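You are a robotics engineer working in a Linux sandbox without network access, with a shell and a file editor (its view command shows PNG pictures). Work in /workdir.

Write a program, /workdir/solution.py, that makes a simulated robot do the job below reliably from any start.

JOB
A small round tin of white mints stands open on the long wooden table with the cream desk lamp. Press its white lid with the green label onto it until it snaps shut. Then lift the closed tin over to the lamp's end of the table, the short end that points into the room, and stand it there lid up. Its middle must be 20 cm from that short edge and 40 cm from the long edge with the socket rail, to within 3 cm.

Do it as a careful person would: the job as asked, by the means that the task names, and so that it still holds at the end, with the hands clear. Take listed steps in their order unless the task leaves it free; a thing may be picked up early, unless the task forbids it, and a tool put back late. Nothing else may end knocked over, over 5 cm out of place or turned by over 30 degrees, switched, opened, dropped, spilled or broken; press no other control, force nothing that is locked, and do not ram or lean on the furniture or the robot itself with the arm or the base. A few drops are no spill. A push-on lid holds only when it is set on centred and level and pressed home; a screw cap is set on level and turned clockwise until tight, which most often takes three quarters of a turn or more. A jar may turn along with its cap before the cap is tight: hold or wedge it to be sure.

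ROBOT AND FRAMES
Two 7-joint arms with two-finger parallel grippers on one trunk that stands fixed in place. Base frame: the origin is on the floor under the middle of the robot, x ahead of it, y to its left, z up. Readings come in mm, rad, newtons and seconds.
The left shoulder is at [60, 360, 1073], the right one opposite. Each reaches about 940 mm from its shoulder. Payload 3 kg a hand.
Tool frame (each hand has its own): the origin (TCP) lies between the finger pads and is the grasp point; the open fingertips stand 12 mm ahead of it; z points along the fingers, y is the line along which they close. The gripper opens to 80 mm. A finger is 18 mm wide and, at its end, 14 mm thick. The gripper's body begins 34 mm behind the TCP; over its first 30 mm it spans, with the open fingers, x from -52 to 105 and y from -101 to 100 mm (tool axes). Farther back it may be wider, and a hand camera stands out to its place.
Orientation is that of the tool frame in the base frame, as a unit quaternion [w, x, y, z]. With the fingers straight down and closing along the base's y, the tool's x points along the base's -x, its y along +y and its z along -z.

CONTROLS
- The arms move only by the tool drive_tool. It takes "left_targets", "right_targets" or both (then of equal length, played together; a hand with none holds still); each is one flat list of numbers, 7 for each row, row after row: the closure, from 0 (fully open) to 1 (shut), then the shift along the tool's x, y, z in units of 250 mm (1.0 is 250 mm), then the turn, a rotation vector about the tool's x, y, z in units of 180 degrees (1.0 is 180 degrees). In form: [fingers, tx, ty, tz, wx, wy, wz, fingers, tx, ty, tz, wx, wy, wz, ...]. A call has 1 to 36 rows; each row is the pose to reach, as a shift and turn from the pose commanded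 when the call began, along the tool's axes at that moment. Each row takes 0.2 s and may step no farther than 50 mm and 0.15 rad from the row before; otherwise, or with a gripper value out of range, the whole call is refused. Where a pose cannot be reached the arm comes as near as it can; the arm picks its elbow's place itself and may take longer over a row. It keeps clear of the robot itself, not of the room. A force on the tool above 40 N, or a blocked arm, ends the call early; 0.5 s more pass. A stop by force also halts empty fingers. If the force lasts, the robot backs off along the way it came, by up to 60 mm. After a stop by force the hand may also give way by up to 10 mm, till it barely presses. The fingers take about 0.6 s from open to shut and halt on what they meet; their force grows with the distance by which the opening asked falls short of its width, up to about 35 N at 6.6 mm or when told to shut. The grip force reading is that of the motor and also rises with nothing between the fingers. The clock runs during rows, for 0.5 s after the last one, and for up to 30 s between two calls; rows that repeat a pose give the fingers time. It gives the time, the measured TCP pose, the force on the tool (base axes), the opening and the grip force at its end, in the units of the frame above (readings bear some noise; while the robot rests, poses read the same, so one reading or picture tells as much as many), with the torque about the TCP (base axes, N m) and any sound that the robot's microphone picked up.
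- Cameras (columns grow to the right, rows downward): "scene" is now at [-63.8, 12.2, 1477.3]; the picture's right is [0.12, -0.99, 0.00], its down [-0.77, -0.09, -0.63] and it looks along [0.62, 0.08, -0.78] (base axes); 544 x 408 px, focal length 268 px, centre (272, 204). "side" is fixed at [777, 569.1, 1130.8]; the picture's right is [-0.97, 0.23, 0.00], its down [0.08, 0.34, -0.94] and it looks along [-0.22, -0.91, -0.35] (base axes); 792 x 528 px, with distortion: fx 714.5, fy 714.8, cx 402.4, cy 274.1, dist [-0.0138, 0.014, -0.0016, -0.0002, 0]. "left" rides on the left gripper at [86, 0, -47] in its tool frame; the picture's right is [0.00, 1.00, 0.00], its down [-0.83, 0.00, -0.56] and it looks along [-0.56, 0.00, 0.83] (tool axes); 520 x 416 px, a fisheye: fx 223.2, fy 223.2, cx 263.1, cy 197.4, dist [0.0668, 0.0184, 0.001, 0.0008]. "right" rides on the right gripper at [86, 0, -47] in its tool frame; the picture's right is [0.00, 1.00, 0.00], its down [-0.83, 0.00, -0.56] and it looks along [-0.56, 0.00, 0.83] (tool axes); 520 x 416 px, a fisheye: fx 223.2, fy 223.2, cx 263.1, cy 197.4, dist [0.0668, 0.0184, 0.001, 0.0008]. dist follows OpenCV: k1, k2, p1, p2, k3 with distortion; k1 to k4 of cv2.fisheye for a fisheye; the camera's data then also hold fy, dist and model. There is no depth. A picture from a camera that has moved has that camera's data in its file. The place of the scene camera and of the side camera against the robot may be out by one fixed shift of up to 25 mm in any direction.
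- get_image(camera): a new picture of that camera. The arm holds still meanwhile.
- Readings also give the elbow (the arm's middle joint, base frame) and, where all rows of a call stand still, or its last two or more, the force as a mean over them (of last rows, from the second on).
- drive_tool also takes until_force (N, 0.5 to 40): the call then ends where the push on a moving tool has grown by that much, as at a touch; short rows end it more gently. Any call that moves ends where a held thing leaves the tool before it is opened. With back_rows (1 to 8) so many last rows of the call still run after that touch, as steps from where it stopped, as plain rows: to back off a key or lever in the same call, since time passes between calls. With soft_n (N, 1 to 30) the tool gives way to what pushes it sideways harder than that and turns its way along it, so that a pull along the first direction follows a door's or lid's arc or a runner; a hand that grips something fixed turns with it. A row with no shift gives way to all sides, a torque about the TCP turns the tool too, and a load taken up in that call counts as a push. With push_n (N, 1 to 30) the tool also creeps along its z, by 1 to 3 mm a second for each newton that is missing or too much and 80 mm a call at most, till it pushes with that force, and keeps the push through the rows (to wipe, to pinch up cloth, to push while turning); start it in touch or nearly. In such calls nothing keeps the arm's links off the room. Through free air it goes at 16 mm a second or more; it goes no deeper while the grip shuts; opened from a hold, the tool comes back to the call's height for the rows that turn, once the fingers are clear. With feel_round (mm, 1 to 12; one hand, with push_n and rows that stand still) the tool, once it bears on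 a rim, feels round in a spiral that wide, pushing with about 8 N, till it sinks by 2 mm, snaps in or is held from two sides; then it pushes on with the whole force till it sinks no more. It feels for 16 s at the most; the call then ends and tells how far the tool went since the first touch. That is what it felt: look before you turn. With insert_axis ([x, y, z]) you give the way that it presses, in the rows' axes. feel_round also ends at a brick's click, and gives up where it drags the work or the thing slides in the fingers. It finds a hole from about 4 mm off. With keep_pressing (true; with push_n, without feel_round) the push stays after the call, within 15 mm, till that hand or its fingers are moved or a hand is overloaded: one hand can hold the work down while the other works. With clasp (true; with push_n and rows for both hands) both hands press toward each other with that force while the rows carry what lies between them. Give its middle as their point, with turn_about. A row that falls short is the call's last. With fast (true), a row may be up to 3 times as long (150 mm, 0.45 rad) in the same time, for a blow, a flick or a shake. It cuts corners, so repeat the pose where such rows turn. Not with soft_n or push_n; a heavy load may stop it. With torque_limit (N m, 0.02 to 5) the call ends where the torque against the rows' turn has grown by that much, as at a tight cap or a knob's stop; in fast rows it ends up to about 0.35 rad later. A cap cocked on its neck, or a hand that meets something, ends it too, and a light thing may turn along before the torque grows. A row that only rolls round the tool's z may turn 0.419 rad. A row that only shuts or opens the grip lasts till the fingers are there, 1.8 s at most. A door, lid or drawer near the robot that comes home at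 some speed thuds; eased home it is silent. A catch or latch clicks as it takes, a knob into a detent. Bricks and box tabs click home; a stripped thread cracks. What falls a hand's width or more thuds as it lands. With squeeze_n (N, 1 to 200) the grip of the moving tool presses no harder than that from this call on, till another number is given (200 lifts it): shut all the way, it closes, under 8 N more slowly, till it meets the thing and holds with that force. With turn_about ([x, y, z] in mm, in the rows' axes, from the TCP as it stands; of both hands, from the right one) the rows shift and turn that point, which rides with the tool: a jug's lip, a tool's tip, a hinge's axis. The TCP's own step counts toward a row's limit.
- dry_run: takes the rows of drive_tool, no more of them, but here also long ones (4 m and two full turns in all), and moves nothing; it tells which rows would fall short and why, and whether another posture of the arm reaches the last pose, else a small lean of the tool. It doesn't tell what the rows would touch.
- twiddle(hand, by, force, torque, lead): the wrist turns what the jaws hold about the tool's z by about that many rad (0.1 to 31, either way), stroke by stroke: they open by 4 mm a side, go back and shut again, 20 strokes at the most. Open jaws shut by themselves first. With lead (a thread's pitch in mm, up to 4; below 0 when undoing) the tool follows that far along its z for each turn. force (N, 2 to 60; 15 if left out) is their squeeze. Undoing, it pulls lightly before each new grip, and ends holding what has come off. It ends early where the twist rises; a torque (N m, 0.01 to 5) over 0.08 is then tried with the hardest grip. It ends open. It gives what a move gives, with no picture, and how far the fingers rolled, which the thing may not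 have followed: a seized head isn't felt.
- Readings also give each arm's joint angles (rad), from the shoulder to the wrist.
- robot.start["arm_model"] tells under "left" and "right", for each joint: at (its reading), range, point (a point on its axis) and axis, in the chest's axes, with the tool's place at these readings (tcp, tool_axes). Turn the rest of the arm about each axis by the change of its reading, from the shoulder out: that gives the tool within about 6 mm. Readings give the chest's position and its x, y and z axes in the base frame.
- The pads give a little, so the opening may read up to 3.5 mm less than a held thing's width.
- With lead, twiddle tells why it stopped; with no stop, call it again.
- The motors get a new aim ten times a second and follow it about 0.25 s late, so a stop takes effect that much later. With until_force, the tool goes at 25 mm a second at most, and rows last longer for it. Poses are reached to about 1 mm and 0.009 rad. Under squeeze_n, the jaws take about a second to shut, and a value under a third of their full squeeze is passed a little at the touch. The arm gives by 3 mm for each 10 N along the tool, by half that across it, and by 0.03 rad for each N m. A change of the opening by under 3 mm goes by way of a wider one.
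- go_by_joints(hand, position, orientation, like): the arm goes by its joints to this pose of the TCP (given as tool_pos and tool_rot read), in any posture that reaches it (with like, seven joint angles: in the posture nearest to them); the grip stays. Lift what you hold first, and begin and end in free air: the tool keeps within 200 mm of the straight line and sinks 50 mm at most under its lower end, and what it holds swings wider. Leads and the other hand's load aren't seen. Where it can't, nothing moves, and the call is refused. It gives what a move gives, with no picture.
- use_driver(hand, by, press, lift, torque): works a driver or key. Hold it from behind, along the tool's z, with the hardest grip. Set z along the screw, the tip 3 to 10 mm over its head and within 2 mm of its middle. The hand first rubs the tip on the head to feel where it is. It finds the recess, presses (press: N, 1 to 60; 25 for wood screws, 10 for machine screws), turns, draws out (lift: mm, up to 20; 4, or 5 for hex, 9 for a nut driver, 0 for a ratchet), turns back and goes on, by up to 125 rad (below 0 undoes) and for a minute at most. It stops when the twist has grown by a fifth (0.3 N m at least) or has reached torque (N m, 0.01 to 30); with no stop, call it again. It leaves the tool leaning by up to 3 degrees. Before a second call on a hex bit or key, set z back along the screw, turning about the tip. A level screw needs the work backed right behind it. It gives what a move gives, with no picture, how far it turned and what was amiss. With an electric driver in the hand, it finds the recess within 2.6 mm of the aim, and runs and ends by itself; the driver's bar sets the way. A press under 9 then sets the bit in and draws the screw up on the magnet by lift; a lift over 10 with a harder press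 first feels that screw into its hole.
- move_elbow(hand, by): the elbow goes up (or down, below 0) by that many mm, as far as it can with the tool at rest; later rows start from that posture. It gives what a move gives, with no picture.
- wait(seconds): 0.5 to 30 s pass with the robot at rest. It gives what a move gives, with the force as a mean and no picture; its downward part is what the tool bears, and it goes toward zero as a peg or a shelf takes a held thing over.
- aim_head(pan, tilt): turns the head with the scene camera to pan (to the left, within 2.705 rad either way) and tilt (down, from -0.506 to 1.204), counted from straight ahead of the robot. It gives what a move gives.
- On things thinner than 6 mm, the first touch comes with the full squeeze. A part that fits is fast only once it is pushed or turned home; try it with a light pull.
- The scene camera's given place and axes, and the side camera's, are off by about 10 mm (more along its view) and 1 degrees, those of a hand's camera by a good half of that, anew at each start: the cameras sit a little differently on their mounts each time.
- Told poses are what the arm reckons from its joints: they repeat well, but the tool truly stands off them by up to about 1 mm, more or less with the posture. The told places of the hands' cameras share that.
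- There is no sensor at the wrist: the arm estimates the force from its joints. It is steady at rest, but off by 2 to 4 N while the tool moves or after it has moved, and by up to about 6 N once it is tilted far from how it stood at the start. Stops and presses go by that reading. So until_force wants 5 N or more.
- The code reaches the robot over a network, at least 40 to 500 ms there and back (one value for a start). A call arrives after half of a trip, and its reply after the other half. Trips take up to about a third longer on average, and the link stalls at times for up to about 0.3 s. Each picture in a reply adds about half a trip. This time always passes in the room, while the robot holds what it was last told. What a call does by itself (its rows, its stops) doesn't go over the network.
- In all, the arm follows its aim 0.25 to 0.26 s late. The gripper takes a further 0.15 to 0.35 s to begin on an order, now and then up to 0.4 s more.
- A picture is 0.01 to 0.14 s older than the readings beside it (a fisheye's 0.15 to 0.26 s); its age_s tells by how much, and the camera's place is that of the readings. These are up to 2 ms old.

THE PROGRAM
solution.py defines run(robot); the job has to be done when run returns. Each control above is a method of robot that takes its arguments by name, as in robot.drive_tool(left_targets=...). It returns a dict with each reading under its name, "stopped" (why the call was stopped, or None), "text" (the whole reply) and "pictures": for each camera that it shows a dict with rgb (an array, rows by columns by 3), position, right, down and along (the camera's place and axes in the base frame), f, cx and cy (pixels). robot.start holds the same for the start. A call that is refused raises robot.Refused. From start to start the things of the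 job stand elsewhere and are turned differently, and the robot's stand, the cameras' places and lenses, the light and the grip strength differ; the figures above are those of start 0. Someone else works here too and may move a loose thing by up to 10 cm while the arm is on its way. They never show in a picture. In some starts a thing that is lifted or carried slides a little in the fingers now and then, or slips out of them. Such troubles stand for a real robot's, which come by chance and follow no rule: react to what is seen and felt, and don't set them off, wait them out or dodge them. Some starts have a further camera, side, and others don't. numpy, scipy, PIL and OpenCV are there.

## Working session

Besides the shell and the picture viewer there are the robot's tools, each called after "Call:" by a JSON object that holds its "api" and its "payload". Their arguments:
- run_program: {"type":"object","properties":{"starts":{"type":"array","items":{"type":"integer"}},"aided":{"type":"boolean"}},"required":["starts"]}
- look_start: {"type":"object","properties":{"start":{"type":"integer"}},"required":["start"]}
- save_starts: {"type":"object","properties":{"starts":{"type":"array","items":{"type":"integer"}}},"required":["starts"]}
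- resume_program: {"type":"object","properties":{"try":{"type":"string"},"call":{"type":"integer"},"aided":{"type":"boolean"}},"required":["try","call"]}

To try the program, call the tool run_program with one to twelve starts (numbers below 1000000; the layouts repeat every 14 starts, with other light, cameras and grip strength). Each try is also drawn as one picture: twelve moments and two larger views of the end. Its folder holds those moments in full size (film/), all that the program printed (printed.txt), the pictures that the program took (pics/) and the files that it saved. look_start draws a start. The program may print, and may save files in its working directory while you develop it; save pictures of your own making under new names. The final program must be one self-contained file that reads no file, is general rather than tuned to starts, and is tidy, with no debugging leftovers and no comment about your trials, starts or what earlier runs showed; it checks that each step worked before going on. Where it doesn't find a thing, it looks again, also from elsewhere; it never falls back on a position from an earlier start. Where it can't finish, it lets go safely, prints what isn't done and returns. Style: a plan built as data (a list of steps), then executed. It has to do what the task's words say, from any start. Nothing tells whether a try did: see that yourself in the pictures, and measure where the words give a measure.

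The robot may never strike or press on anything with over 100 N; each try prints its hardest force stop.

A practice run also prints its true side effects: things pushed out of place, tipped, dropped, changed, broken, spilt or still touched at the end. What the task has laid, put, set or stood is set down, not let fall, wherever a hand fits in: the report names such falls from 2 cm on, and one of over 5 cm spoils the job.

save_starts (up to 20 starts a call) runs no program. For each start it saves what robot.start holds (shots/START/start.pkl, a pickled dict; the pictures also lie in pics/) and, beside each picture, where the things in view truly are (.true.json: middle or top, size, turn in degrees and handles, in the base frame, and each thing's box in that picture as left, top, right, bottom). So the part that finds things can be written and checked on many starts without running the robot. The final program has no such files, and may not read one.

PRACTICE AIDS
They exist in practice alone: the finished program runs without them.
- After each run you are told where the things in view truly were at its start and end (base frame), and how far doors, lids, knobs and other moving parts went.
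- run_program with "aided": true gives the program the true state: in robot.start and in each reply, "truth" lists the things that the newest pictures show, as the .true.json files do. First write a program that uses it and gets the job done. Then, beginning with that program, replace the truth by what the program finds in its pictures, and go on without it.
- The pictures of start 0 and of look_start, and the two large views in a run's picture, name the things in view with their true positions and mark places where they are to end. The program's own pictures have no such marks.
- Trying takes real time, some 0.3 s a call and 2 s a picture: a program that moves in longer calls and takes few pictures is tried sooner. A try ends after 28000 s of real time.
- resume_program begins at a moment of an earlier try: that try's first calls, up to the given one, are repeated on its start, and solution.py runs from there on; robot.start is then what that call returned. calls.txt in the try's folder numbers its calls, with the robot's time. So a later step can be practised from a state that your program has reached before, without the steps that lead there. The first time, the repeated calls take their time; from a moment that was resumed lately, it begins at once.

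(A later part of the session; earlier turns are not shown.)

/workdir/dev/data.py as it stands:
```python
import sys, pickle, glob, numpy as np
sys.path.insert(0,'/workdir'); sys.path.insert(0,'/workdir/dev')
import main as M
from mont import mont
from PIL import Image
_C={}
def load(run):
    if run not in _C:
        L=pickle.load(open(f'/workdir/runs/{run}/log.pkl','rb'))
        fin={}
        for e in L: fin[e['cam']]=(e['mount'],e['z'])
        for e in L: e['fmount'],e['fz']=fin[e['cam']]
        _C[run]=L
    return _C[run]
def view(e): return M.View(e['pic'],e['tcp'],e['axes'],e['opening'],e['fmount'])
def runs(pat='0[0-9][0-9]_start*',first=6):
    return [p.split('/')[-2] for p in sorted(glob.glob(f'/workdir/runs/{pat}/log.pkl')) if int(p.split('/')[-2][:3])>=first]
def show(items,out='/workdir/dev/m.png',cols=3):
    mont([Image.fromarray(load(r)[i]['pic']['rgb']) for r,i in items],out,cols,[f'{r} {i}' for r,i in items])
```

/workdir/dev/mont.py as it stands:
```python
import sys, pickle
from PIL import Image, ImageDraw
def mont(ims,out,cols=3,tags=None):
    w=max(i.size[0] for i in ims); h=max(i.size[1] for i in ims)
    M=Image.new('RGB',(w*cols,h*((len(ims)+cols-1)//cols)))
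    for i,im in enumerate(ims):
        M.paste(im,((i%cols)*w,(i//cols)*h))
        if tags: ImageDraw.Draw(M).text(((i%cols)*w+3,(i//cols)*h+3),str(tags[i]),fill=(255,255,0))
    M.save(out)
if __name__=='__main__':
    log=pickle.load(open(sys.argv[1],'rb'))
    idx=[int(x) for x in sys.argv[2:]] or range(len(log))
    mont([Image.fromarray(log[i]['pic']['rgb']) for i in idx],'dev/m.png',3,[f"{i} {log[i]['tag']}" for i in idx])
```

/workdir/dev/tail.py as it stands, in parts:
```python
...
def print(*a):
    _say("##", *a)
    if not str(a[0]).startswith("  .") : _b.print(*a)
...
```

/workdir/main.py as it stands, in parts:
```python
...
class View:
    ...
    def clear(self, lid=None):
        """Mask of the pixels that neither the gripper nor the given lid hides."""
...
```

Call:
{"api": "run_program", "payload": {"starts": [5,12,14,15,17,21,23,26], "aided": true}}

```text
start 5: the program ran to its end; ended at 157 s after 104 calls; force stops 0; side effects: none; picture: runs/009_start5/film.png
truly, at the start (base frame, mm): mint tin middle [575.0, 29.0, 760.0], turned 160.0 degrees; work wing top [1153.0, -162.0, 750.0], turned -135.0 degrees; mint middle [579.0, 46.0, 757.0], turned 160.0 degrees; mint middle [559.0, 35.0, 757.0], turned 160.0 degrees; mint middle [591.0, 24.0, 757.0], turned 160.0 degrees; mint middle [569.0, 13.0, 757.0], turned 160.0 degrees; desk lamp middle [941.0, 333.0, 946.0], turned -45.0 degrees; mint tin lid middle [849.0, -212.0, 753.0], turned -135.0 degrees; lamp switch middle [944.0, 336.0, 774.0], turned to -12.0 degrees (shut -12.0, open 12.0); session card middle [933.0, 156.0, 751.0], turned -43.0 degrees
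truly, at the end (base frame, mm): mint tin middle [799.0, 194.0, 760.0], turned 140.0 degrees; work wing top [1153.0, -162.0, 750.0], turned -135.0 degrees; mint middle [786.0, 205.0, 757.0], turned 140.0 degrees; mint tin lid middle [799.0, 194.0, 769.0], turned -128.0 degrees
truly, parts that move: lamp switch turns from -12 (shut) to 12 (open) degrees: -12 at the start, -12 to -12 on the way, -12 at the end; disc player play key slides from 0 (shut) to 2 (open) mm: -0 at the start, -0 to -0 on the way, -0 at the end; disc player next key slides from 0 (shut) to 2 (open) mm: -0 at the start, -0 to -0 on the way, -0 at the end; disc player stop key slides from 0 (shut) to 2 (open) mm: -0 at the start, -0 to -0 on the way, -0 at the end; disc player lid turns from 0 (shut) to 100 (open) degrees: -0 at the start, -0 to -0 on the way, -0 at the end
find the table
calibrate the left camera
measure where the tin is to stand
  the tin is to stand at [798. 195.]
calibrate the right camera
find the tin and its lid
press the lid onto the tin till it snaps
stand the closed tin at the lamp's end
take the hands clear
done: the closed tin stands 1 mm from its place
true goal [799. 192.]
time 157.1 pics 27

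start 12: the program ran to its end; ended at 183 s after 127 calls; force stops 0; side effects: none; picture: runs/009_start12/film.png
truly, at the start (base frame, mm): mint tin middle [819.0, 27.0, 760.0], turned -150.0 degrees; work wing top [1117.0, -198.0, 750.0], turned -135.0 degrees; mint tin lid middle [813.0, -247.0, 753.0], turned -135.0 degrees; mint middle [809.0, 41.0, 757.0], turned -150.0 degrees; mint middle [804.0, 19.0, 757.0], turned -150.0 degrees; desk lamp middle [905.0, 297.0, 946.0], turned -45.0 degrees; mint middle [833.0, 36.0, 757.0], turned -150.0 degrees; mint middle [828.0, 13.0, 757.0], turned -150.0 degrees; session card middle [898.0, 120.0, 751.0], turned -43.0 degrees; lamp switch middle [908.0, 300.0, 774.0], turned to -12.0 degrees (shut -12.0, open 12.0)
truly, at the end (base frame, mm): mint tin middle [763.0, 161.0, 760.0], turned -161.0 degrees; work wing top [1117.0, -198.0, 750.0], turned -135.0 degrees; mint middle [756.0, 176.0, 757.0], turned -161.0 degrees; mint middle [747.0, 156.0, 757.0], turned -161.0 degrees; mint tin lid middle [763.0, 161.0, 769.0], turned -98.0 degrees; mint middle [779.0, 167.0, 757.0], turned -161.0 degrees
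truly, parts that move: lamp switch turns from -12 (shut) to 12 (open) degrees: -12 at the start, -12 to -12 on the way, -12 at the end; disc player play key slides from 0 (shut) to 2 (open) mm: -0 at the start, -0 to -0 on the way, -0 at the end; disc player next key slides from 0 (shut) to 2 (open) mm: -0 at the start, -0 to -0 on the way, -0 at the end; disc player stop key slides from 0 (shut) to 2 (open) mm: -0 at the start, -0 to -0 on the way, -0 at the end
find the table
calibrate the left camera
measure where the tin is to stand
  the tin is to stand at [764. 161.]
calibrate the right camera
find the tin and its lid
press the lid onto the tin till it snaps
stand the closed tin at the lamp's end
take the hands clear
done: the closed tin stands 0 mm from its place
true goal [763. 156.]
time 183.3 pics 32

start 14: the program ran to its end; ended at 206 s after 137 calls; force stops 0; side effects: none; picture: runs/009_start14/film.png
truly, at the start (base frame, mm): mint tin middle [672.0, -257.0, 760.0], turned 67.0 degrees; work wing top [1153.0, -233.0, 750.0], turned -135.0 degrees; mint middle [656.0, -251.0, 757.0], turned 67.0 degrees; mint middle [666.0, -273.0, 757.0], turned 67.0 degrees; mint middle [678.0, -242.0, 757.0], turned 67.0 degrees; mint middle [688.0, -263.0, 757.0], turned 67.0 degrees
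truly, at the end (base frame, mm): mint tin middle [797.0, 124.0, 760.0], turned 139.0 degrees; work wing top [1153.0, -233.0, 750.0], turned -135.0 degrees
truly, parts that move: lamp switch turns from -12 (shut) to 12 (open) degrees: -12 at the start, -12 to -12 on the way, -12 at the end; disc player play key slides from 0 (shut) to 2 (open) mm: -0 at the start, -0 to -0 on the way, -0 at the end; disc player next key slides from 0 (shut) to 2 (open) mm: -0 at the start, -0 to -0 on the way, -0 at the end; disc player stop key slides from 0 (shut) to 2 (open) mm: -0 at the start, -0 to -0 on the way, -0 at the end; disc player lid turns from 0 (shut) to 100 (open) degrees: -0 at the start, -0 to -0 on the way, -0 at the end
find the table
calibrate the left camera
measure where the tin is to stand
  the tin is to stand at [796. 124.]
calibrate the right camera
find the tin and its lid
press the lid onto the tin till it snaps
stand the closed tin at the lamp's end
take the hands clear
done: the closed tin stands 1 mm from its place
true goal [799. 121.]
time 205.9 pics 36

start 15: the program ran to its end; ended at 175 s after 103 calls; force stops 0; side effects: none; picture: runs/009_start15/film.png
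truly, at the start (base frame, mm): mint tin middle [516.0, -1.0, 760.0], turned -31.0 degrees; work wing top [1117.0, -198.0, 750.0], turned -135.0 degrees; mint middle [525.0, 13.0, 757.0], turned -31.0 degrees; mint middle [501.0, 7.0, 757.0], turned -31.0 degrees; mint middle [531.0, -10.0, 757.0], turned -31.0 degrees; mint middle [509.0, -17.0, 757.0], turned -31.0 degrees; mint tin lid middle [813.0, -247.0, 753.0], turned -135.0 degrees; desk lamp middle [905.0, 297.0, 946.0], turned -45.0 degrees
truly, at the end (base frame, mm): mint tin middle [762.0, 160.0, 760.0], turned -9.0 degrees; work wing top [1117.0, -198.0, 750.0], turned -135.0 degrees; mint middle [745.0, 161.0, 757.0], turned -9.0 degrees; mint tin lid middle [762.0, 160.0, 769.0], turned -74.0 degrees; mint middle [764.0, 176.0, 757.0], turned -9.0 degrees
truly, parts that move: lamp switch turns from -12 (shut) to 12 (open) degrees: -12 at the start, -12 to -12 on the way, -12 at the end; disc player play key slides from 0 (shut) to 2 (open) mm: -0 at the start, -0 to -0 on the way, -0 at the end; disc player next key slides from 0 (shut) to 2 (open) mm: -0 at the start, -0 to -0 on the way, -0 at the end; disc player stop key slides from 0 (shut) to 2 (open) mm: -0 at the start, -0 to -0 on the way, -0 at the end; disc player lid turns from 0 (shut) to 100 (open) degrees: -0 at the start, -0 to -0 on the way, -0 at the end
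find the table
calibrate the left camera
measure where the tin is to stand
  the tin is to stand at [763. 158.]
calibrate the right camera
find the tin and its lid
press the lid onto the tin till it snaps
stand the closed tin at the lamp's end
take the hands clear
done: the closed tin stands 1 mm from its place
true goal [763. 156.]
time 175.0 pics 27

start 17: the program ran to its end; ended at 174 s after 103 calls; force stops 0; side effects: none; picture: runs/009_start17/film.png
truly, at the start (base frame, mm): mint tin middle [670.0, -83.0, 760.0], turned -59.0 degrees; work wing top [1153.0, -162.0, 750.0], turned -135.0 degrees; mint middle [657.0, -93.0, 757.0], turned -59.0 degrees; mint middle [679.0, -98.0, 757.0], turned -59.0 degrees; mint middle [661.0, -69.0, 757.0], turned -59.0 degrees; mint middle [685.0, -74.0, 757.0], turned -59.0 degrees; mint tin lid middle [849.0, -212.0, 753.0], turned -135.0 degrees
truly, at the end (base frame, mm): mint tin middle [799.0, 195.0, 760.0], turned -11.0 degrees; work wing top [1153.0, -162.0, 750.0], turned -135.0 degrees; mint middle [783.0, 198.0, 757.0], turned -13.0 degrees; mint tin lid middle [799.0, 195.0, 769.0], turned -43.0 degrees
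truly, parts that move: lamp switch turns from -12 (shut) to 12 (open) degrees: -12 at the start, -12 to -12 on the way, -12 at the end; disc player play key slides from 0 (shut) to 2 (open) mm: -0 at the start, -0 to -0 on the way, -0 at the end; disc player next key slides from 0 (shut) to 2 (open) mm: -0 at the start, -0 to -0 on the way, -0 at the end; disc player stop key slides from 0 (shut) to 2 (open) mm: -0 at the start, -0 to -0 on the way, -0 at the end
find the table
calibrate the left camera
measure where the tin is to stand
  the tin is to stand at [798. 195.]
calibrate the right camera
find the tin and its lid
press the lid onto the tin till it snaps
stand the closed tin at the lamp's end
take the hands clear
done: the closed tin stands 0 mm from its place
true goal [799. 192.]
time 174.1 pics 27

start 21: the program ran to its end; ended at 163 s after 103 calls; force stops 0; side effects: none; picture: runs/009_start21/film.png
truly, at the start (base frame, mm): mint tin middle [585.0, -43.0, 760.0], turned -58.0 degrees; work wing top [1117.0, -198.0, 750.0], turned -135.0 degrees; mint middle [594.0, -58.0, 757.0], turned -58.0 degrees; mint middle [571.0, -53.0, 757.0], turned -58.0 degrees; mint middle [575.0, -29.0, 757.0], turned -58.0 degrees; mint middle [599.0, -34.0, 757.0], turned -58.0 degrees; mint tin lid middle [813.0, -247.0, 753.0], turned -135.0 degrees; desk lamp middle [905.0, 297.0, 946.0], turned -45.0 degrees; session card middle [898.0, 120.0, 751.0], turned -43.0 degrees; lamp switch middle [908.0, 300.0, 774.0], turned to -12.0 degrees (shut -12.0, open 12.0)
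truly, at the end (base frame, mm): mint tin middle [762.0, 158.0, 760.0], turned -87.0 degrees; work wing top [1117.0, -198.0, 750.0], turned -135.0 degrees; mint middle [760.0, 174.0, 757.0], turned -87.0 degrees; mint middle [745.0, 154.0, 757.0], turned -87.0 degrees; mint tin lid middle [762.0, 158.0, 769.0], turned -141.0 degrees
truly, parts that move: lamp switch turns from -12 (shut) to 12 (open) degrees: -12 at the start, -12 to -12 on the way, -12 at the end; disc player play key slides from 0 (shut) to 2 (open) mm: -0 at the start, -0 to -0 on the way, -0 at the end; disc player next key slides from 0 (shut) to 2 (open) mm: -0 at the start, -0 to -0 on the way, -0 at the end; disc player stop key slides from 0 (shut) to 2 (open) mm: -0 at the start, -0 to -0 on the way, -0 at the end; disc player lid turns from 0 (shut) to 100 (open) degrees: -0 at the start, -0 to -0 on the way, -0 at the end
find the table
calibrate the left camera
measure where the tin is to stand
  the tin is to stand at [762. 159.]
calibrate the right camera
find the tin and its lid
press the lid onto the tin till it snaps
stand the closed tin at the lamp's end
take the hands clear
done: the closed tin stands 0 mm from its place
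true goal [763. 156.]
time 162.9 pics 27

start 23: the program ran to its end; ended at 209 s after 131 calls; force stops 0; side effects: none; picture: runs/009_start23/film.png
truly, at the start (base frame, mm): mint tin middle [788.0, 57.0, 760.0], turned 54.0 degrees; work wing top [1117.0, -198.0, 750.0], turned -135.0 degrees; desk lamp middle [905.0, 297.0, 946.0], turned -45.0 degrees; mint middle [774.0, 67.0, 757.0], turned 54.0 degrees; lamp switch middle [908.0, 300.0, 774.0], turned to -12.0 degrees (shut -12.0, open 12.0); mint middle [798.0, 71.0, 757.0], turned 54.0 degrees; mint middle [779.0, 43.0, 757.0], turned 54.0 degrees; mint middle [803.0, 49.0, 757.0], turned 54.0 degrees; mint tin lid middle [813.0, -247.0, 753.0], turned -135.0 degrees; session card middle [898.0, 120.0, 751.0], turned -43.0 degrees
truly, at the end (base frame, mm): mint tin middle [765.0, 161.0, 760.0], turned 12.0 degrees; work wing top [1117.0, -198.0, 750.0], turned -135.0 degrees; mint middle [760.0, 177.0, 757.0], turned 12.0 degrees; mint tin lid middle [765.0, 161.0, 769.0], turned -118.0 degrees
truly, parts that move: lamp switch turns from -12 (shut) to 12 (open) degrees: -12 at the start, -12 to -12 on the way, -12 at the end; disc player play key slides from 0 (shut) to 2 (open) mm: -0 at the start, -0 to -0 on the way, -0 at the end; disc player next key slides from 0 (shut) to 2 (open) mm: -0 at the start, -0 to -0 on the way, -0 at the end; disc player stop key slides from 0 (shut) to 2 (open) mm: -0 at the start, -0 to -0 on the way, -0 at the end; disc player lid turns from 0 (shut) to 100 (open) degrees: -0 at the start, -0 to -0 on the way, -0 at the end
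find the table
calibrate the left camera
measure where the tin is to stand
  the tin is to stand at [765. 162.]
calibrate the right camera
find the tin and its lid
press the lid onto the tin till it snaps
stand the closed tin at the lamp's end
take the hands clear
done: the closed tin stands 1 mm from its place
true goal [763. 156.]
time 208.6 pics 32

start 26: the program ran to its end; ended at 192 s after 128 calls; force stops 0; side effects: none; picture: runs/009_start26/film.png
truly, at the start (base frame, mm): mint tin middle [819.0, 27.0, 760.0], turned -150.0 degrees; work wing top [1117.0, -198.0, 750.0], turned -135.0 degrees; mint tin lid middle [813.0, -247.0, 753.0], turned -135.0 degrees; desk lamp middle [905.0, 297.0, 946.0], turned -45.0 degrees; mint middle [804.0, 19.0, 757.0], turned -150.0 degrees; mint middle [809.0, 41.0, 757.0], turned -150.0 degrees; lamp switch middle [908.0, 300.0, 774.0], turned to -12.0 degrees (shut -12.0, open 12.0); mint middle [828.0, 13.0, 757.0], turned -150.0 degrees; mint middle [833.0, 36.0, 757.0], turned -150.0 degrees; session card middle [898.0, 120.0, 751.0], turned -43.0 degrees; disc tray middle [969.0, -71.0, 755.0], turned -36.0 degrees; music disc middle [969.0, -71.0, 757.0], turned -36.0 degrees
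truly, at the end (base frame, mm): mint tin middle [762.0, 158.0, 760.0], turned -163.0 degrees; work wing top [1117.0, -198.0, 750.0], turned -135.0 degrees; mint middle [755.0, 174.0, 757.0], turned -163.0 degrees; mint middle [746.0, 154.0, 757.0], turned -163.0 degrees; mint tin lid middle [762.0, 158.0, 769.0], turned -90.0 degrees
truly, parts that move: lamp switch turns from -12 (shut) to 12 (open) degrees: -12 at the start, -12 to -12 on the way, -12 at the end; disc player play key slides from 0 (shut) to 2 (open) mm: -0 at the start, -0 to -0 on the way, -0 at the end; disc player next key slides from 0 (shut) to 2 (open) mm: -0 at the start, -0 to -0 on the way, -0 at the end; disc player stop key slides from 0 (shut) to 2 (open) mm: -0 at the start, -0 to -0 on the way, -0 at the end; disc player lid turns from 0 (shut) to 100 (open) degrees: -0 at the start, -0 to -0 on the way, -0 at the end
find the table
calibrate the left camera
measure where the tin is to stand
  the tin is to stand at [763. 158.]
calibrate the right camera
find the tin and its lid
press the lid onto the tin till it snaps
stand the closed tin at the lamp's end
take the hands clear
done: the closed tin stands 0 mm from its place
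true goal [763. 156.]
time 191.9 pics 32
```

```bash
cd /workdir; cat > dev/e8.py <<'EOF'
from data import *
import data
for r in runs(first=int(sys.argv[1])):
    L=load(r); last={}; held=False; out=[]
    for i,e in enumerate(L):
        for n in e['fresh']:
            t=e['truth'][n]
            if 'centre' not in t or n=='mint': continue
            c=np.array(t['centre'])
            if n in last and np.linalg.norm(c-last[n][0])>5:
                near=np.linalg.norm(c-e['tcp'])<90 or last[n][1]
                if not near: out.append((i,n,last[n][0].tolist(),c.tolist()))
            last[n]=(c,np.linalg.norm(c-e['tcp'])<90)
    if out: print(r,out)
    data._C.clear()
EOF
cd dev; python3 e8.py 6; cd ..;  for d in runs/009_start*; do echo $d $(grep -E "\.seated" $d/debug.txt | cut -c10-) $(grep -E "g 1.0" $d/debug.txt | sed 's/.* o \([0-9.]*\).*/\1/' | uniq | tr '\n' ' '); done
```

```text
006_start1 [(4, 'disc tray', [969.0, -71.0, 755.0], [1078.0, -180.0, 755.0]), (5, 'disc tray', [1078.0, -180.0, 755.0], [969.0, -71.0, 755.0]), (14, 'music disc', [969.0, -71.0, 757.0], [1078.0, -180.0, 757.0]), (14, 'disc tray', [969.0, -71.0, 755.0], [1078.0, -180.0, 755.0]), (18, 'disc tray', [1078.0, -180.0, 755.0], [969.0, -71.0, 755.0]), (18, 'music disc', [1078.0, -180.0, 757.0], [969.0, -71.0, 757.0]), (19, 'music disc', [969.0, -71.0, 757.0], [1078.0, -180.0, 757.0]), (19, 'disc tray', [969.0, -71.0, 755.0], [1078.0, -180.0, 755.0]), (31, 'disc tray', [1078.0, -180.0, 755.0], [969.0, -71.0, 755.0]), (31, 'music disc', [1078.0, -180.0, 757.0], [969.0, -71.0, 757.0])]
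007_start0 [(10, 'disc tray', [1004.0, -106.0, 755.0], [1114.0, -215.0, 755.0]), (11, 'disc tray', [1114.0, -215.0, 755.0], [1004.0, -106.0, 755.0]), (14, 'music disc', [1004.0, -106.0, 757.0], [1114.0, -215.0, 757.0]), (14, 'disc tray', [1004.0, -106.0, 755.0], [1114.0, -215.0, 755.0]), (22, 'music disc', [1114.0, -215.0, 757.0], [1004.0, -106.0, 757.0]), (24, 'music disc', [1004.0, -106.0, 757.0], [1114.0, -215.0, 757.0]), (27, 'disc tray', [1114.0, -215.0, 755.0], [1004.0, -106.0, 755.0]), (27, 'music disc', [1114.0, -215.0, 757.0], [1004.0, -106.0, 757.0]), (30, 'disc tray', [1004.0, -106.0, 755.0], [1114.0, -215.0, 755.0]), (33, 'disc tray', [1114.0, -215.0, 755.0], [1004.0, -106.0, 755.0])]
007_start10 [(4, 'disc tray', [933.0, -35.0, 755.0], [1043.0, -145.0, 755.0]), (5, 'disc tray', [1043.0, -145.0, 755.0], [933.0, -35.0, 755.0]), (14, 'music disc', [933.0, -35.0, 757.0], [1043.0, -145.0, 757.0]), (14, 'disc tray', [933.0, -35.0, 755.0], [1043.0, -145.0, 755.0]), (36, 'disc tray', [1043.0, -145.0, 755.0], [933.0, -35.0, 755.0]), (36, 'music disc', [1043.0, -145.0, 757.0], [933.0, -35.0, 757.0]), (47, 'disc tray', [933.0, -35.0, 755.0], [1043.0, -145.0, 755.0]), (47, 'music disc', [933.0, -35.0, 757.0], [1043.0, -145.0, 757.0]), (54, 'disc tray', [1043.0, -145.0, 755.0], [933.0, -35.0, 755.0]), (54, 'music disc', [1043.0, -145.0, 757.0], [933.0, -35.0, 757.0]), (67, 'disc tray', [933.0, -35.0, 755.0], [1043.0, -145.0, 755.0]), (67, 'music disc', [933.0, -35.0, 757.0], [1043.0, -145.0, 757.0])]
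007_start12 [(14, 'music disc', [969.0, -71.0, 757.0], [1078.0, -180.0, 757.0]), (14, 'disc tray', [969.0, -71.0, 755.0], [1078.0, -180.0, 755.0]), (37, 'disc tray', [1078.0, -180.0, 755.0], [969.0, -71.0, 755.0]), (37, 'music disc', [1078.0, -180.0, 757.0], [969.0, -71.0, 757.0])]
007_start2 [(4, 'disc tray', [933.0, -106.0, 755.0], [1043.0, -216.0, 755.0]), (4, 'music disc', [933.0, -106.0, 757.0], [1043.0, -216.0, 757.0]), (5, 'disc tray', [1043.0, -216.0, 755.0], [933.0, -106.0, 755.0]), (5, 'music disc', [1043.0, -216.0, 757.0], [933.0, -106.0, 757.0]), (10, 'disc tray', [933.0, -106.0, 755.0], [1043.0, -216.0, 755.0]), (11, 'disc tray', [1043.0, -216.0, 755.0], [933.0, -106.0, 755.0]), (14, 'music disc', [933.0, -106.0, 757.0], [1043.0, -216.0, 757.0]), (14, 'disc tray', [933.0, -106.0, 755.0], [1043.0, -216.0, 755.0]), (17, 'disc tray', [1043.0, -216.0, 755.0], [933.0, -106.0, 755.0]), (17, 'music disc', [1043.0, -216.0, 757.0], [933.0, -106.0, 757.0])]
007_start3 [(14, 'music disc', [1004.0, -35.0, 757.0], [1114.0, -145.0, 757.0]), (14, 'disc tray', [1004.0, -35.0, 755.0], [1114.0, -145.0, 755.0]), (20, 'music disc', [1114.0, -145.0, 757.0], [1004.0, -35.0, 757.0]), (22, 'music disc', [1004.0, -35.0, 757.0], [1114.0, -145.0, 757.0]), (23, 'music disc', [1114.0, -145.0, 757.0], [1004.0, -35.0, 757.0]), (25, 'disc tray', [1114.0, -145.0, 755.0], [1004.0, -35.0, 755.0])]
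007_start6 [(4, 'disc tray', [969.0, -71.0, 755.0], [1078.0, -180.0, 755.0]), (4, 'music disc', [969.0, -71.0, 757.0], [1078.0, -180.0, 757.0]), (5, 'disc tray', [1078.0, -180.0, 755.0], [969.0, -71.0, 755.0]), (5, 'music disc', [1078.0, -180.0, 757.0], [969.0, -71.0, 757.0]), (14, 'music disc', [969.0, -71.0, 757.0], [1078.0, -180.0, 757.0]), (14, 'disc tray', [969.0, -71.0, 755.0], [1078.0, -180.0, 755.0]), (19, 'disc tray', [1078.0, -180.0, 755.0], [969.0, -71.0, 755.0]), (19, 'music disc', [1078.0, -180.0, 757.0], [969.0, -71.0, 757.0])]
007_start9 [(14, 'music disc', [969.0, -71.0, 757.0], [1078.0, -180.0, 757.0]), (14, 'disc tray', [969.0, -71.0, 755.0], [1078.0, -180.0, 755.0]), (21, 'music disc', [1078.0, -180.0, 757.0], [969.0, -71.0, 757.0]), (23, 'music disc', [969.0, -71.0, 757.0], [1078.0, -180.0, 757.0]), (24, 'music disc', [1078.0, -180.0, 757.0], [969.0, -71.0, 757.0]), (26, 'music disc', [969.0, -71.0, 757.0], [1078.0, -180.0, 757.0]), (27, 'music disc', [1078.0, -180.0, 757.0], [969.0, -71.0, 757.0]), (29, 'disc tray', [1078.0, -180.0, 755.0], [969.0, -71.0, 755.0])]
008_start10 [(4, 'disc tray', [933.0, -35.0, 755.0], [1043.0, -145.0, 755.0]), (4, 'music disc', [933.0, -35.0, 757.0], [1043.0, -145.0, 757.0]), (5, 'disc tray', [1043.0, -145.0, 755.0], [933.0, -35.0, 755.0]), (5, 'music disc', [1043.0, -145.0, 757.0], [933.0, -35.0, 757.0]), (14, 'music disc', [933.0, -35.0, 757.0], [1043.0, -145.0, 757.0]), (14, 'disc tray', [933.0, -35.0, 755.0], [1043.0, -145.0, 755.0]), (24, 'disc tray', [1043.0, -145.0, 755.0], [933.0, -35.0, 755.0]), (24, 'music disc', [1043.0, -145.0, 757.0], [933.0, -35.0, 757.0])]
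008_start11 [(10, 'disc tray', [969.0, -141.0, 755.0], [1078.0, -251.0, 755.0]), (11, 'disc tray', [1078.0, -251.0, 755.0], [969.0, -141.0, 755.0]), (14, 'music disc', [969.0, -141.0, 757.0], [1078.0, -251.0, 757.0]), (14, 'disc tray', [969.0, -141.0, 755.0], [1078.0, -251.0, 755.0]), (17, 'disc tray', [1078.0, -251.0, 755.0], [969.0, -141.0, 755.0]), (17, 'music disc', [1078.0, -251.0, 757.0], [969.0, -141.0, 757.0])]
008_start13 [(14, 'music disc', [969.0, -71.0, 757.0], [1078.0, -180.0, 757.0]), (14, 'disc tray', [969.0, -71.0, 755.0], [1078.0, -180.0, 755.0]), (17, 'disc tray', [1078.0, -180.0, 755.0], [969.0, -71.0, 755.0]), (17, 'music disc', [1078.0, -180.0, 757.0], [969.0, -71.0, 757.0])]
008_start2 [(4, 'disc tray', [933.0, -106.0, 755.0], [1043.0, -216.0, 755.0]), (4, 'music disc', [933.0, -106.0, 757.0], [1043.0, -216.0, 757.0]), (5, 'disc tray', [1043.0, -216.0, 755.0], [933.0, -106.0, 755.0]), (5, 'music disc', [1043.0, -216.0, 757.0], [933.0, -106.0, 757.0]), (14, 'music disc', [933.0, -106.0, 757.0], [1043.0, -216.0, 757.0]), (14, 'disc tray', [933.0, -106.0, 755.0], [1043.0, -216.0, 755.0]), (17, 'disc tray', [1043.0, -216.0, 755.0], [933.0, -106.0, 755.0]), (17, 'music disc', [1043.0, -216.0, 757.0], [933.0, -106.0, 757.0])]
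008_start4 [(4, 'disc tray', [933.0, -35.0, 755.0], [1043.0, -145.0, 755.0]), (5, 'disc tray', [1043.0, -145.0, 755.0], [933.0, -35.0, 755.0]), (14, 'music disc', [933.0, -35.0, 757.0], [1043.0, -145.0, 757.0]), (14, 'disc tray', [933.0, -35.0, 755.0], [1043.0, -145.0, 755.0]), (17, 'disc tray', [1043.0, -145.0, 755.0], [933.0, -35.0, 755.0]), (17, 'music disc', [1043.0, -145.0, 757.0], [933.0, -35.0, 757.0])]
008_start5 [(4, 'disc tray', [1004.0, -35.0, 755.0], [1114.0, -145.0, 755.0]), (5, 'disc tray', [1114.0, -145.0, 755.0], [1004.0, -35.0, 755.0])]
008_start8 [(4, 'disc tray', [969.0, -71.0, 755.0], [1078.0, -180.0, 755.0]), (5, 'disc tray', [1078.0, -180.0, 755.0], [969.0, -71.0, 755.0]), (14, 'music disc', [969.0, -71.0, 757.0], [1078.0, -180.0, 757.0]), (14, 'disc tray', [969.0, -71.0, 755.0], [1078.0, -180.0, 755.0]), (17, 'disc tray', [1078.0, -180.0, 755.0], [969.0, -71.0, 755.0]), (17, 'music disc', [1078.0, -180.0, 757.0], [969.0, -71.0, 757.0])]
009_start12 [(14, 'music disc', [969.0, -71.0, 757.0], [1078.0, -180.0, 757.0]), (14, 'disc tray', [969.0, -71.0, 755.0], [1078.0, -180.0, 755.0]), (29, 'disc tray', [1078.0, -180.0, 755.0], [969.0, -71.0, 755.0]), (29, 'music disc', [1078.0, -180.0, 757.0], [969.0, -71.0, 757.0])]
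009_start14 [(14, 'music disc', [1004.0, -106.0, 757.0], [1114.0, -216.0, 757.0]), (14, 'disc tray', [1004.0, -106.0, 755.0], [1114.0, -216.0, 755.0]), (15, 'disc tray', [1114.0, -216.0, 755.0], [1004.0, -106.0, 755.0]), (15, 'music disc', [1114.0, -216.0, 757.0], [1004.0, -106.0, 757.0]), (17, 'music disc', [1004.0, -106.0, 757.0], [1114.0, -216.0, 757.0]), (17, 'disc tray', [1004.0, -106.0, 755.0], [1114.0, -216.0, 755.0]), (25, 'music disc', [1114.0, -216.0, 757.0], [1004.0, -106.0, 757.0]), (26, 'music disc', [1004.0, -106.0, 757.0], [1114.0, -216.0, 757.0]), (29, 'music disc', [1114.0, -216.0, 757.0], [1004.0, -106.0, 757.0]), (31, 'music disc', [1004.0, -106.0, 757.0], [1114.0, -216.0, 757.0]), (33, 'disc tray', [1114.0, -216.0, 755.0], [1004.0, -106.0, 755.0]), (33, 'music disc', [1114.0, -216.0, 757.0], [1004.0, -106.0, 757.0])]
009_start15 [(4, 'disc tray', [969.0, -71.0, 755.0], [1078.0, -180.0, 755.0]), (5, 'disc tray', [1078.0, -180.0, 755.0], [969.0, -71.0, 755.0]), (14, 'music disc', [969.0, -71.0, 757.0], [1078.0, -180.0, 757.0]), (14, 'disc tray', [969.0, -71.0, 755.0], [1078.0, -180.0, 755.0]), (24, 'disc tray', [1078.0, -180.0, 755.0], [969.0, -71.0, 755.0]), (24, 'music disc', [1078.0, -180.0, 757.0], [969.0, -71.0, 757.0])]
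009_start17 [(14, 'music disc', [1004.0, -35.0, 757.0], [1114.0, -145.0, 757.0]), (14, 'disc tray', [1004.0, -35.0, 755.0], [1114.0, -145.0, 755.0]), (20, 'music disc', [1114.0, -145.0, 757.0], [1004.0, -35.0, 757.0]), (21, 'disc tray', [1114.0, -145.0, 755.0], [1004.0, -35.0, 755.0]), (22, 'disc tray', [1004.0, -35.0, 755.0], [1114.0, -145.0, 755.0]), (22, 'music disc', [1004.0, -35.0, 757.0], [1114.0, -145.0, 757.0]), (24, 'disc tray', [1114.0, -145.0, 755.0], [1004.0, -35.0, 755.0]), (24, 'music disc', [1114.0, -145.0, 757.0], [1004.0, -35.0, 757.0])]
009_start21 [(14, 'music disc', [969.0, -71.0, 757.0], [1078.0, -180.0, 757.0]), (14, 'disc tray', [969.0, -71.0, 755.0], [1078.0, -180.0, 755.0]), (17, 'disc tray', [1078.0, -180.0, 755.0], [969.0, -71.0, 755.0]), (17, 'music disc', [1078.0, -180.0, 757.0], [969.0, -71.0, 757.0])]
009_start23 [(4, 'disc tray', [969.0, -71.0, 755.0], [1078.0, -180.0, 755.0]), (5, 'disc tray', [1078.0, -180.0, 755.0], [969.0, -71.0, 755.0]), (14, 'music disc', [969.0, -71.0, 757.0], [1078.0, -180.0, 757.0]), (14, 'disc tray', [969.0, -71.0, 755.0], [1078.0, -180.0, 755.0]), (25, 'music disc', [1078.0, -180.0, 757.0], [969.0, -71.0, 757.0]), (27, 'music disc', [969.0, -71.0, 757.0], [1078.0, -180.0, 757.0]), (28, 'music disc', [1078.0, -180.0, 757.0], [969.0, -71.0, 757.0]), (29, 'disc tray', [1078.0, -180.0, 755.0], [969.0, -71.0, 755.0])]
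009_start26 [(4, 'disc tray', [969.0, -71.0, 755.0], [1078.0, -180.0, 755.0]), (5, 'disc tray', [1078.0, -180.0, 755.0], [969.0, -71.0, 755.0]), (14, 'music disc', [969.0, -71.0, 757.0], [1078.0, -180.0, 757.0]), (14, 'disc tray', [969.0, -71.0, 755.0], [1078.0, -180.0, 755.0]), (29, 'disc tray', [1078.0, -180.0, 755.0], [969.0, -71.0, 755.0]), (29, 'music disc', [1078.0, -180.0, 757.0], [969.0, -71.0, 757.0])]
009_start5 [(4, 'disc tray', [1004.0, -35.0, 755.0], [1114.0, -145.0, 755.0]), (4, 'music disc', [1004.0, -35.0, 757.0], [1114.0, -145.0, 757.0]), (5, 'disc tray', [1114.0, -145.0, 755.0], [1004.0, -35.0, 755.0]), (5, 'music disc', [1114.0, -145.0, 757.0], [1004.0, -35.0, 757.0]), (14, 'music disc', [1004.0, -35.0, 757.0], [1114.0, -145.0, 757.0]), (14, 'disc tray', [1004.0, -35.0, 755.0], [1114.0, -145.0, 755.0]), (17, 'disc tray', [1114.0, -145.0, 755.0], [1004.0, -35.0, 755.0]), (17, 'music disc', [1114.0, -145.0, 757.0], [1004.0, -35.0, 757.0])]
runs/009_start12 .seated [-0.2 -0.1 24.1] tilted 0.3 74.2 73.9 73.8 74.0
runs/009_start14 .seated [-0.3 0.1 23.7] tilted 0.2 74.4 74.1 74.4 73.8
runs/009_start15 .seated [-0.1 -0.3 24.3] tilted 0.2 73.1 73.9
runs/009_start17 .seated [-0.3 0.1 23.9] tilted 0.2 74.2 73.6 72.6
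runs/009_start21 .seated [ 0.1 -0.3 24.1] tilted 0.1 74.0 74.3
runs/009_start23 .seated [-0.1 0.2 23.5] tilted 0.3 74.1 73.8 72.8
runs/009_start26 .seated [ 0.2 -0.2 23.8] tilted 0.1 73.5 72.8 72.7 73.3
runs/009_start5 .seated [ 0. -0.3 23.6] tilted 0.1 73.7 74.1
```

```bash
cd /workdir; ls; wc -l main.py; cat dev/tail.py; cat dev/build.sh
```

```text
dev
main.py
pics
runs
shots
solution.py
start0
1106 main.py


# ======== development wrapper (not part of the final program) ========
import pickle as _pickle, traceback as _tb, builtins as _b, time as _time
_LOG, _TXT, _TRUTH, _CLOCK = [], [], {}, [0.0]
def _say(*a): _TXT.append(f"{_CLOCK[0]:6.1f} " + " ".join(str(x) for x in a))
def print(*a):
    _say("##", *a)
    if not str(a[0]).startswith("  .") : _b.print(*a)
class _Spy:
    def __init__(s, r): s._r = r; s.start = r.start; s.Refused = r.Refused; s.note(r.start)
    def note(s, rep):
        _CLOCK[0] = rep.get("time", _CLOCK[0])
        for t in rep.get("truth") or []: _TRUTH[t["name"]] = dict(t, when=_CLOCK[0])
    def __getattr__(s, name):
        f = getattr(s._r, name)
        def call(**k):
            rep = f(**k); s.note(rep)
            if name == "get_image": _LOG.append(dict(cam=k["camera"], pic=rep["pictures"][k["camera"]], truth=dict(_TRUTH), time=_CLOCK[0], fresh=[t["name"] for t in rep.get("truth") or []]))
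            elif name == "drive_tool":
                h = "left" if "left_targets" in k else "right"
                t = k[h + "_targets"]
                _say(h[0], len(t) // 7, "g", t[-7], {a: b for a, b in k.items() if "targets" not in a}, rep[h + "_tool_pos"], "F", rep[h + "_wrist_force"], "o", rep[h + "_opening"], (rep["stopped"] or "")[:150], rep.get("heard") or "")
            return rep
        return call
_look = Hand.look
def _look2(self):
    v = _look(self)
    _LOG[-1].update(tcp=v.tcp, axes=v.tool, opening=v.opening, mount=self.mount.copy(), z=self.table_z, grip=self.grip)
    return v
Hand.look = _look2
_observe = Job.observe
def _tr(n):
    t = _TRUTH.get(n)
    return None if t is None else (t["centre"], t.get("foot_top_z"), t.get("tilt"))
def _observe2(self, hand, *a, **k):
    t0 = _time.process_time()
    lid, tin = r = _observe(self, hand, *a, **k)
    _LOG[-1].update(lid=None if lid is None else (lid.top, lid.axis), tin=tin)
    _say(f"   pic {len(_LOG) - 1} ({_time.process_time() - t0:.1f}s) lid", None if lid is None else (lid.top.round(1).tolist(), float(round(tilt(lid.axis), 1))), _tr("mint tin lid"), "| tin", None if tin is None else tin.round(1).tolist(), _tr("mint tin"))
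    return r
Job.observe = _observe2
_cal = calibrate_mount
def calibrate_mount(*a, **k):
    t0 = _time.process_time(); m, z = _cal(*a, **k)
    _say("   mount", np.degrees(m[:3]).round(2), m[3:].round(1), "z", round(z, 2), f"{_time.process_time() - t0:.1f}s"); return m, z
_run = run
def run(robot):
    try: _run(_Spy(robot))
    except Exception: print(_tb.format_exc())
    w = _TRUTH.get("work wing")
    if w: print("true goal", (np.array(w["top"][:2]) + 500 * direction(135)).round(0))
    print("time", _CLOCK[0], "pics", len(_LOG))
    open("debug.txt", "w").write("\n".join(_TXT) + "\n"); _pickle.dump(_LOG, open("log.pkl", "wb"))
#!/bin/bash
cd /workdir; cat main.py dev/tail.py > solution.py; python3 -c "import solution" && echo built
```

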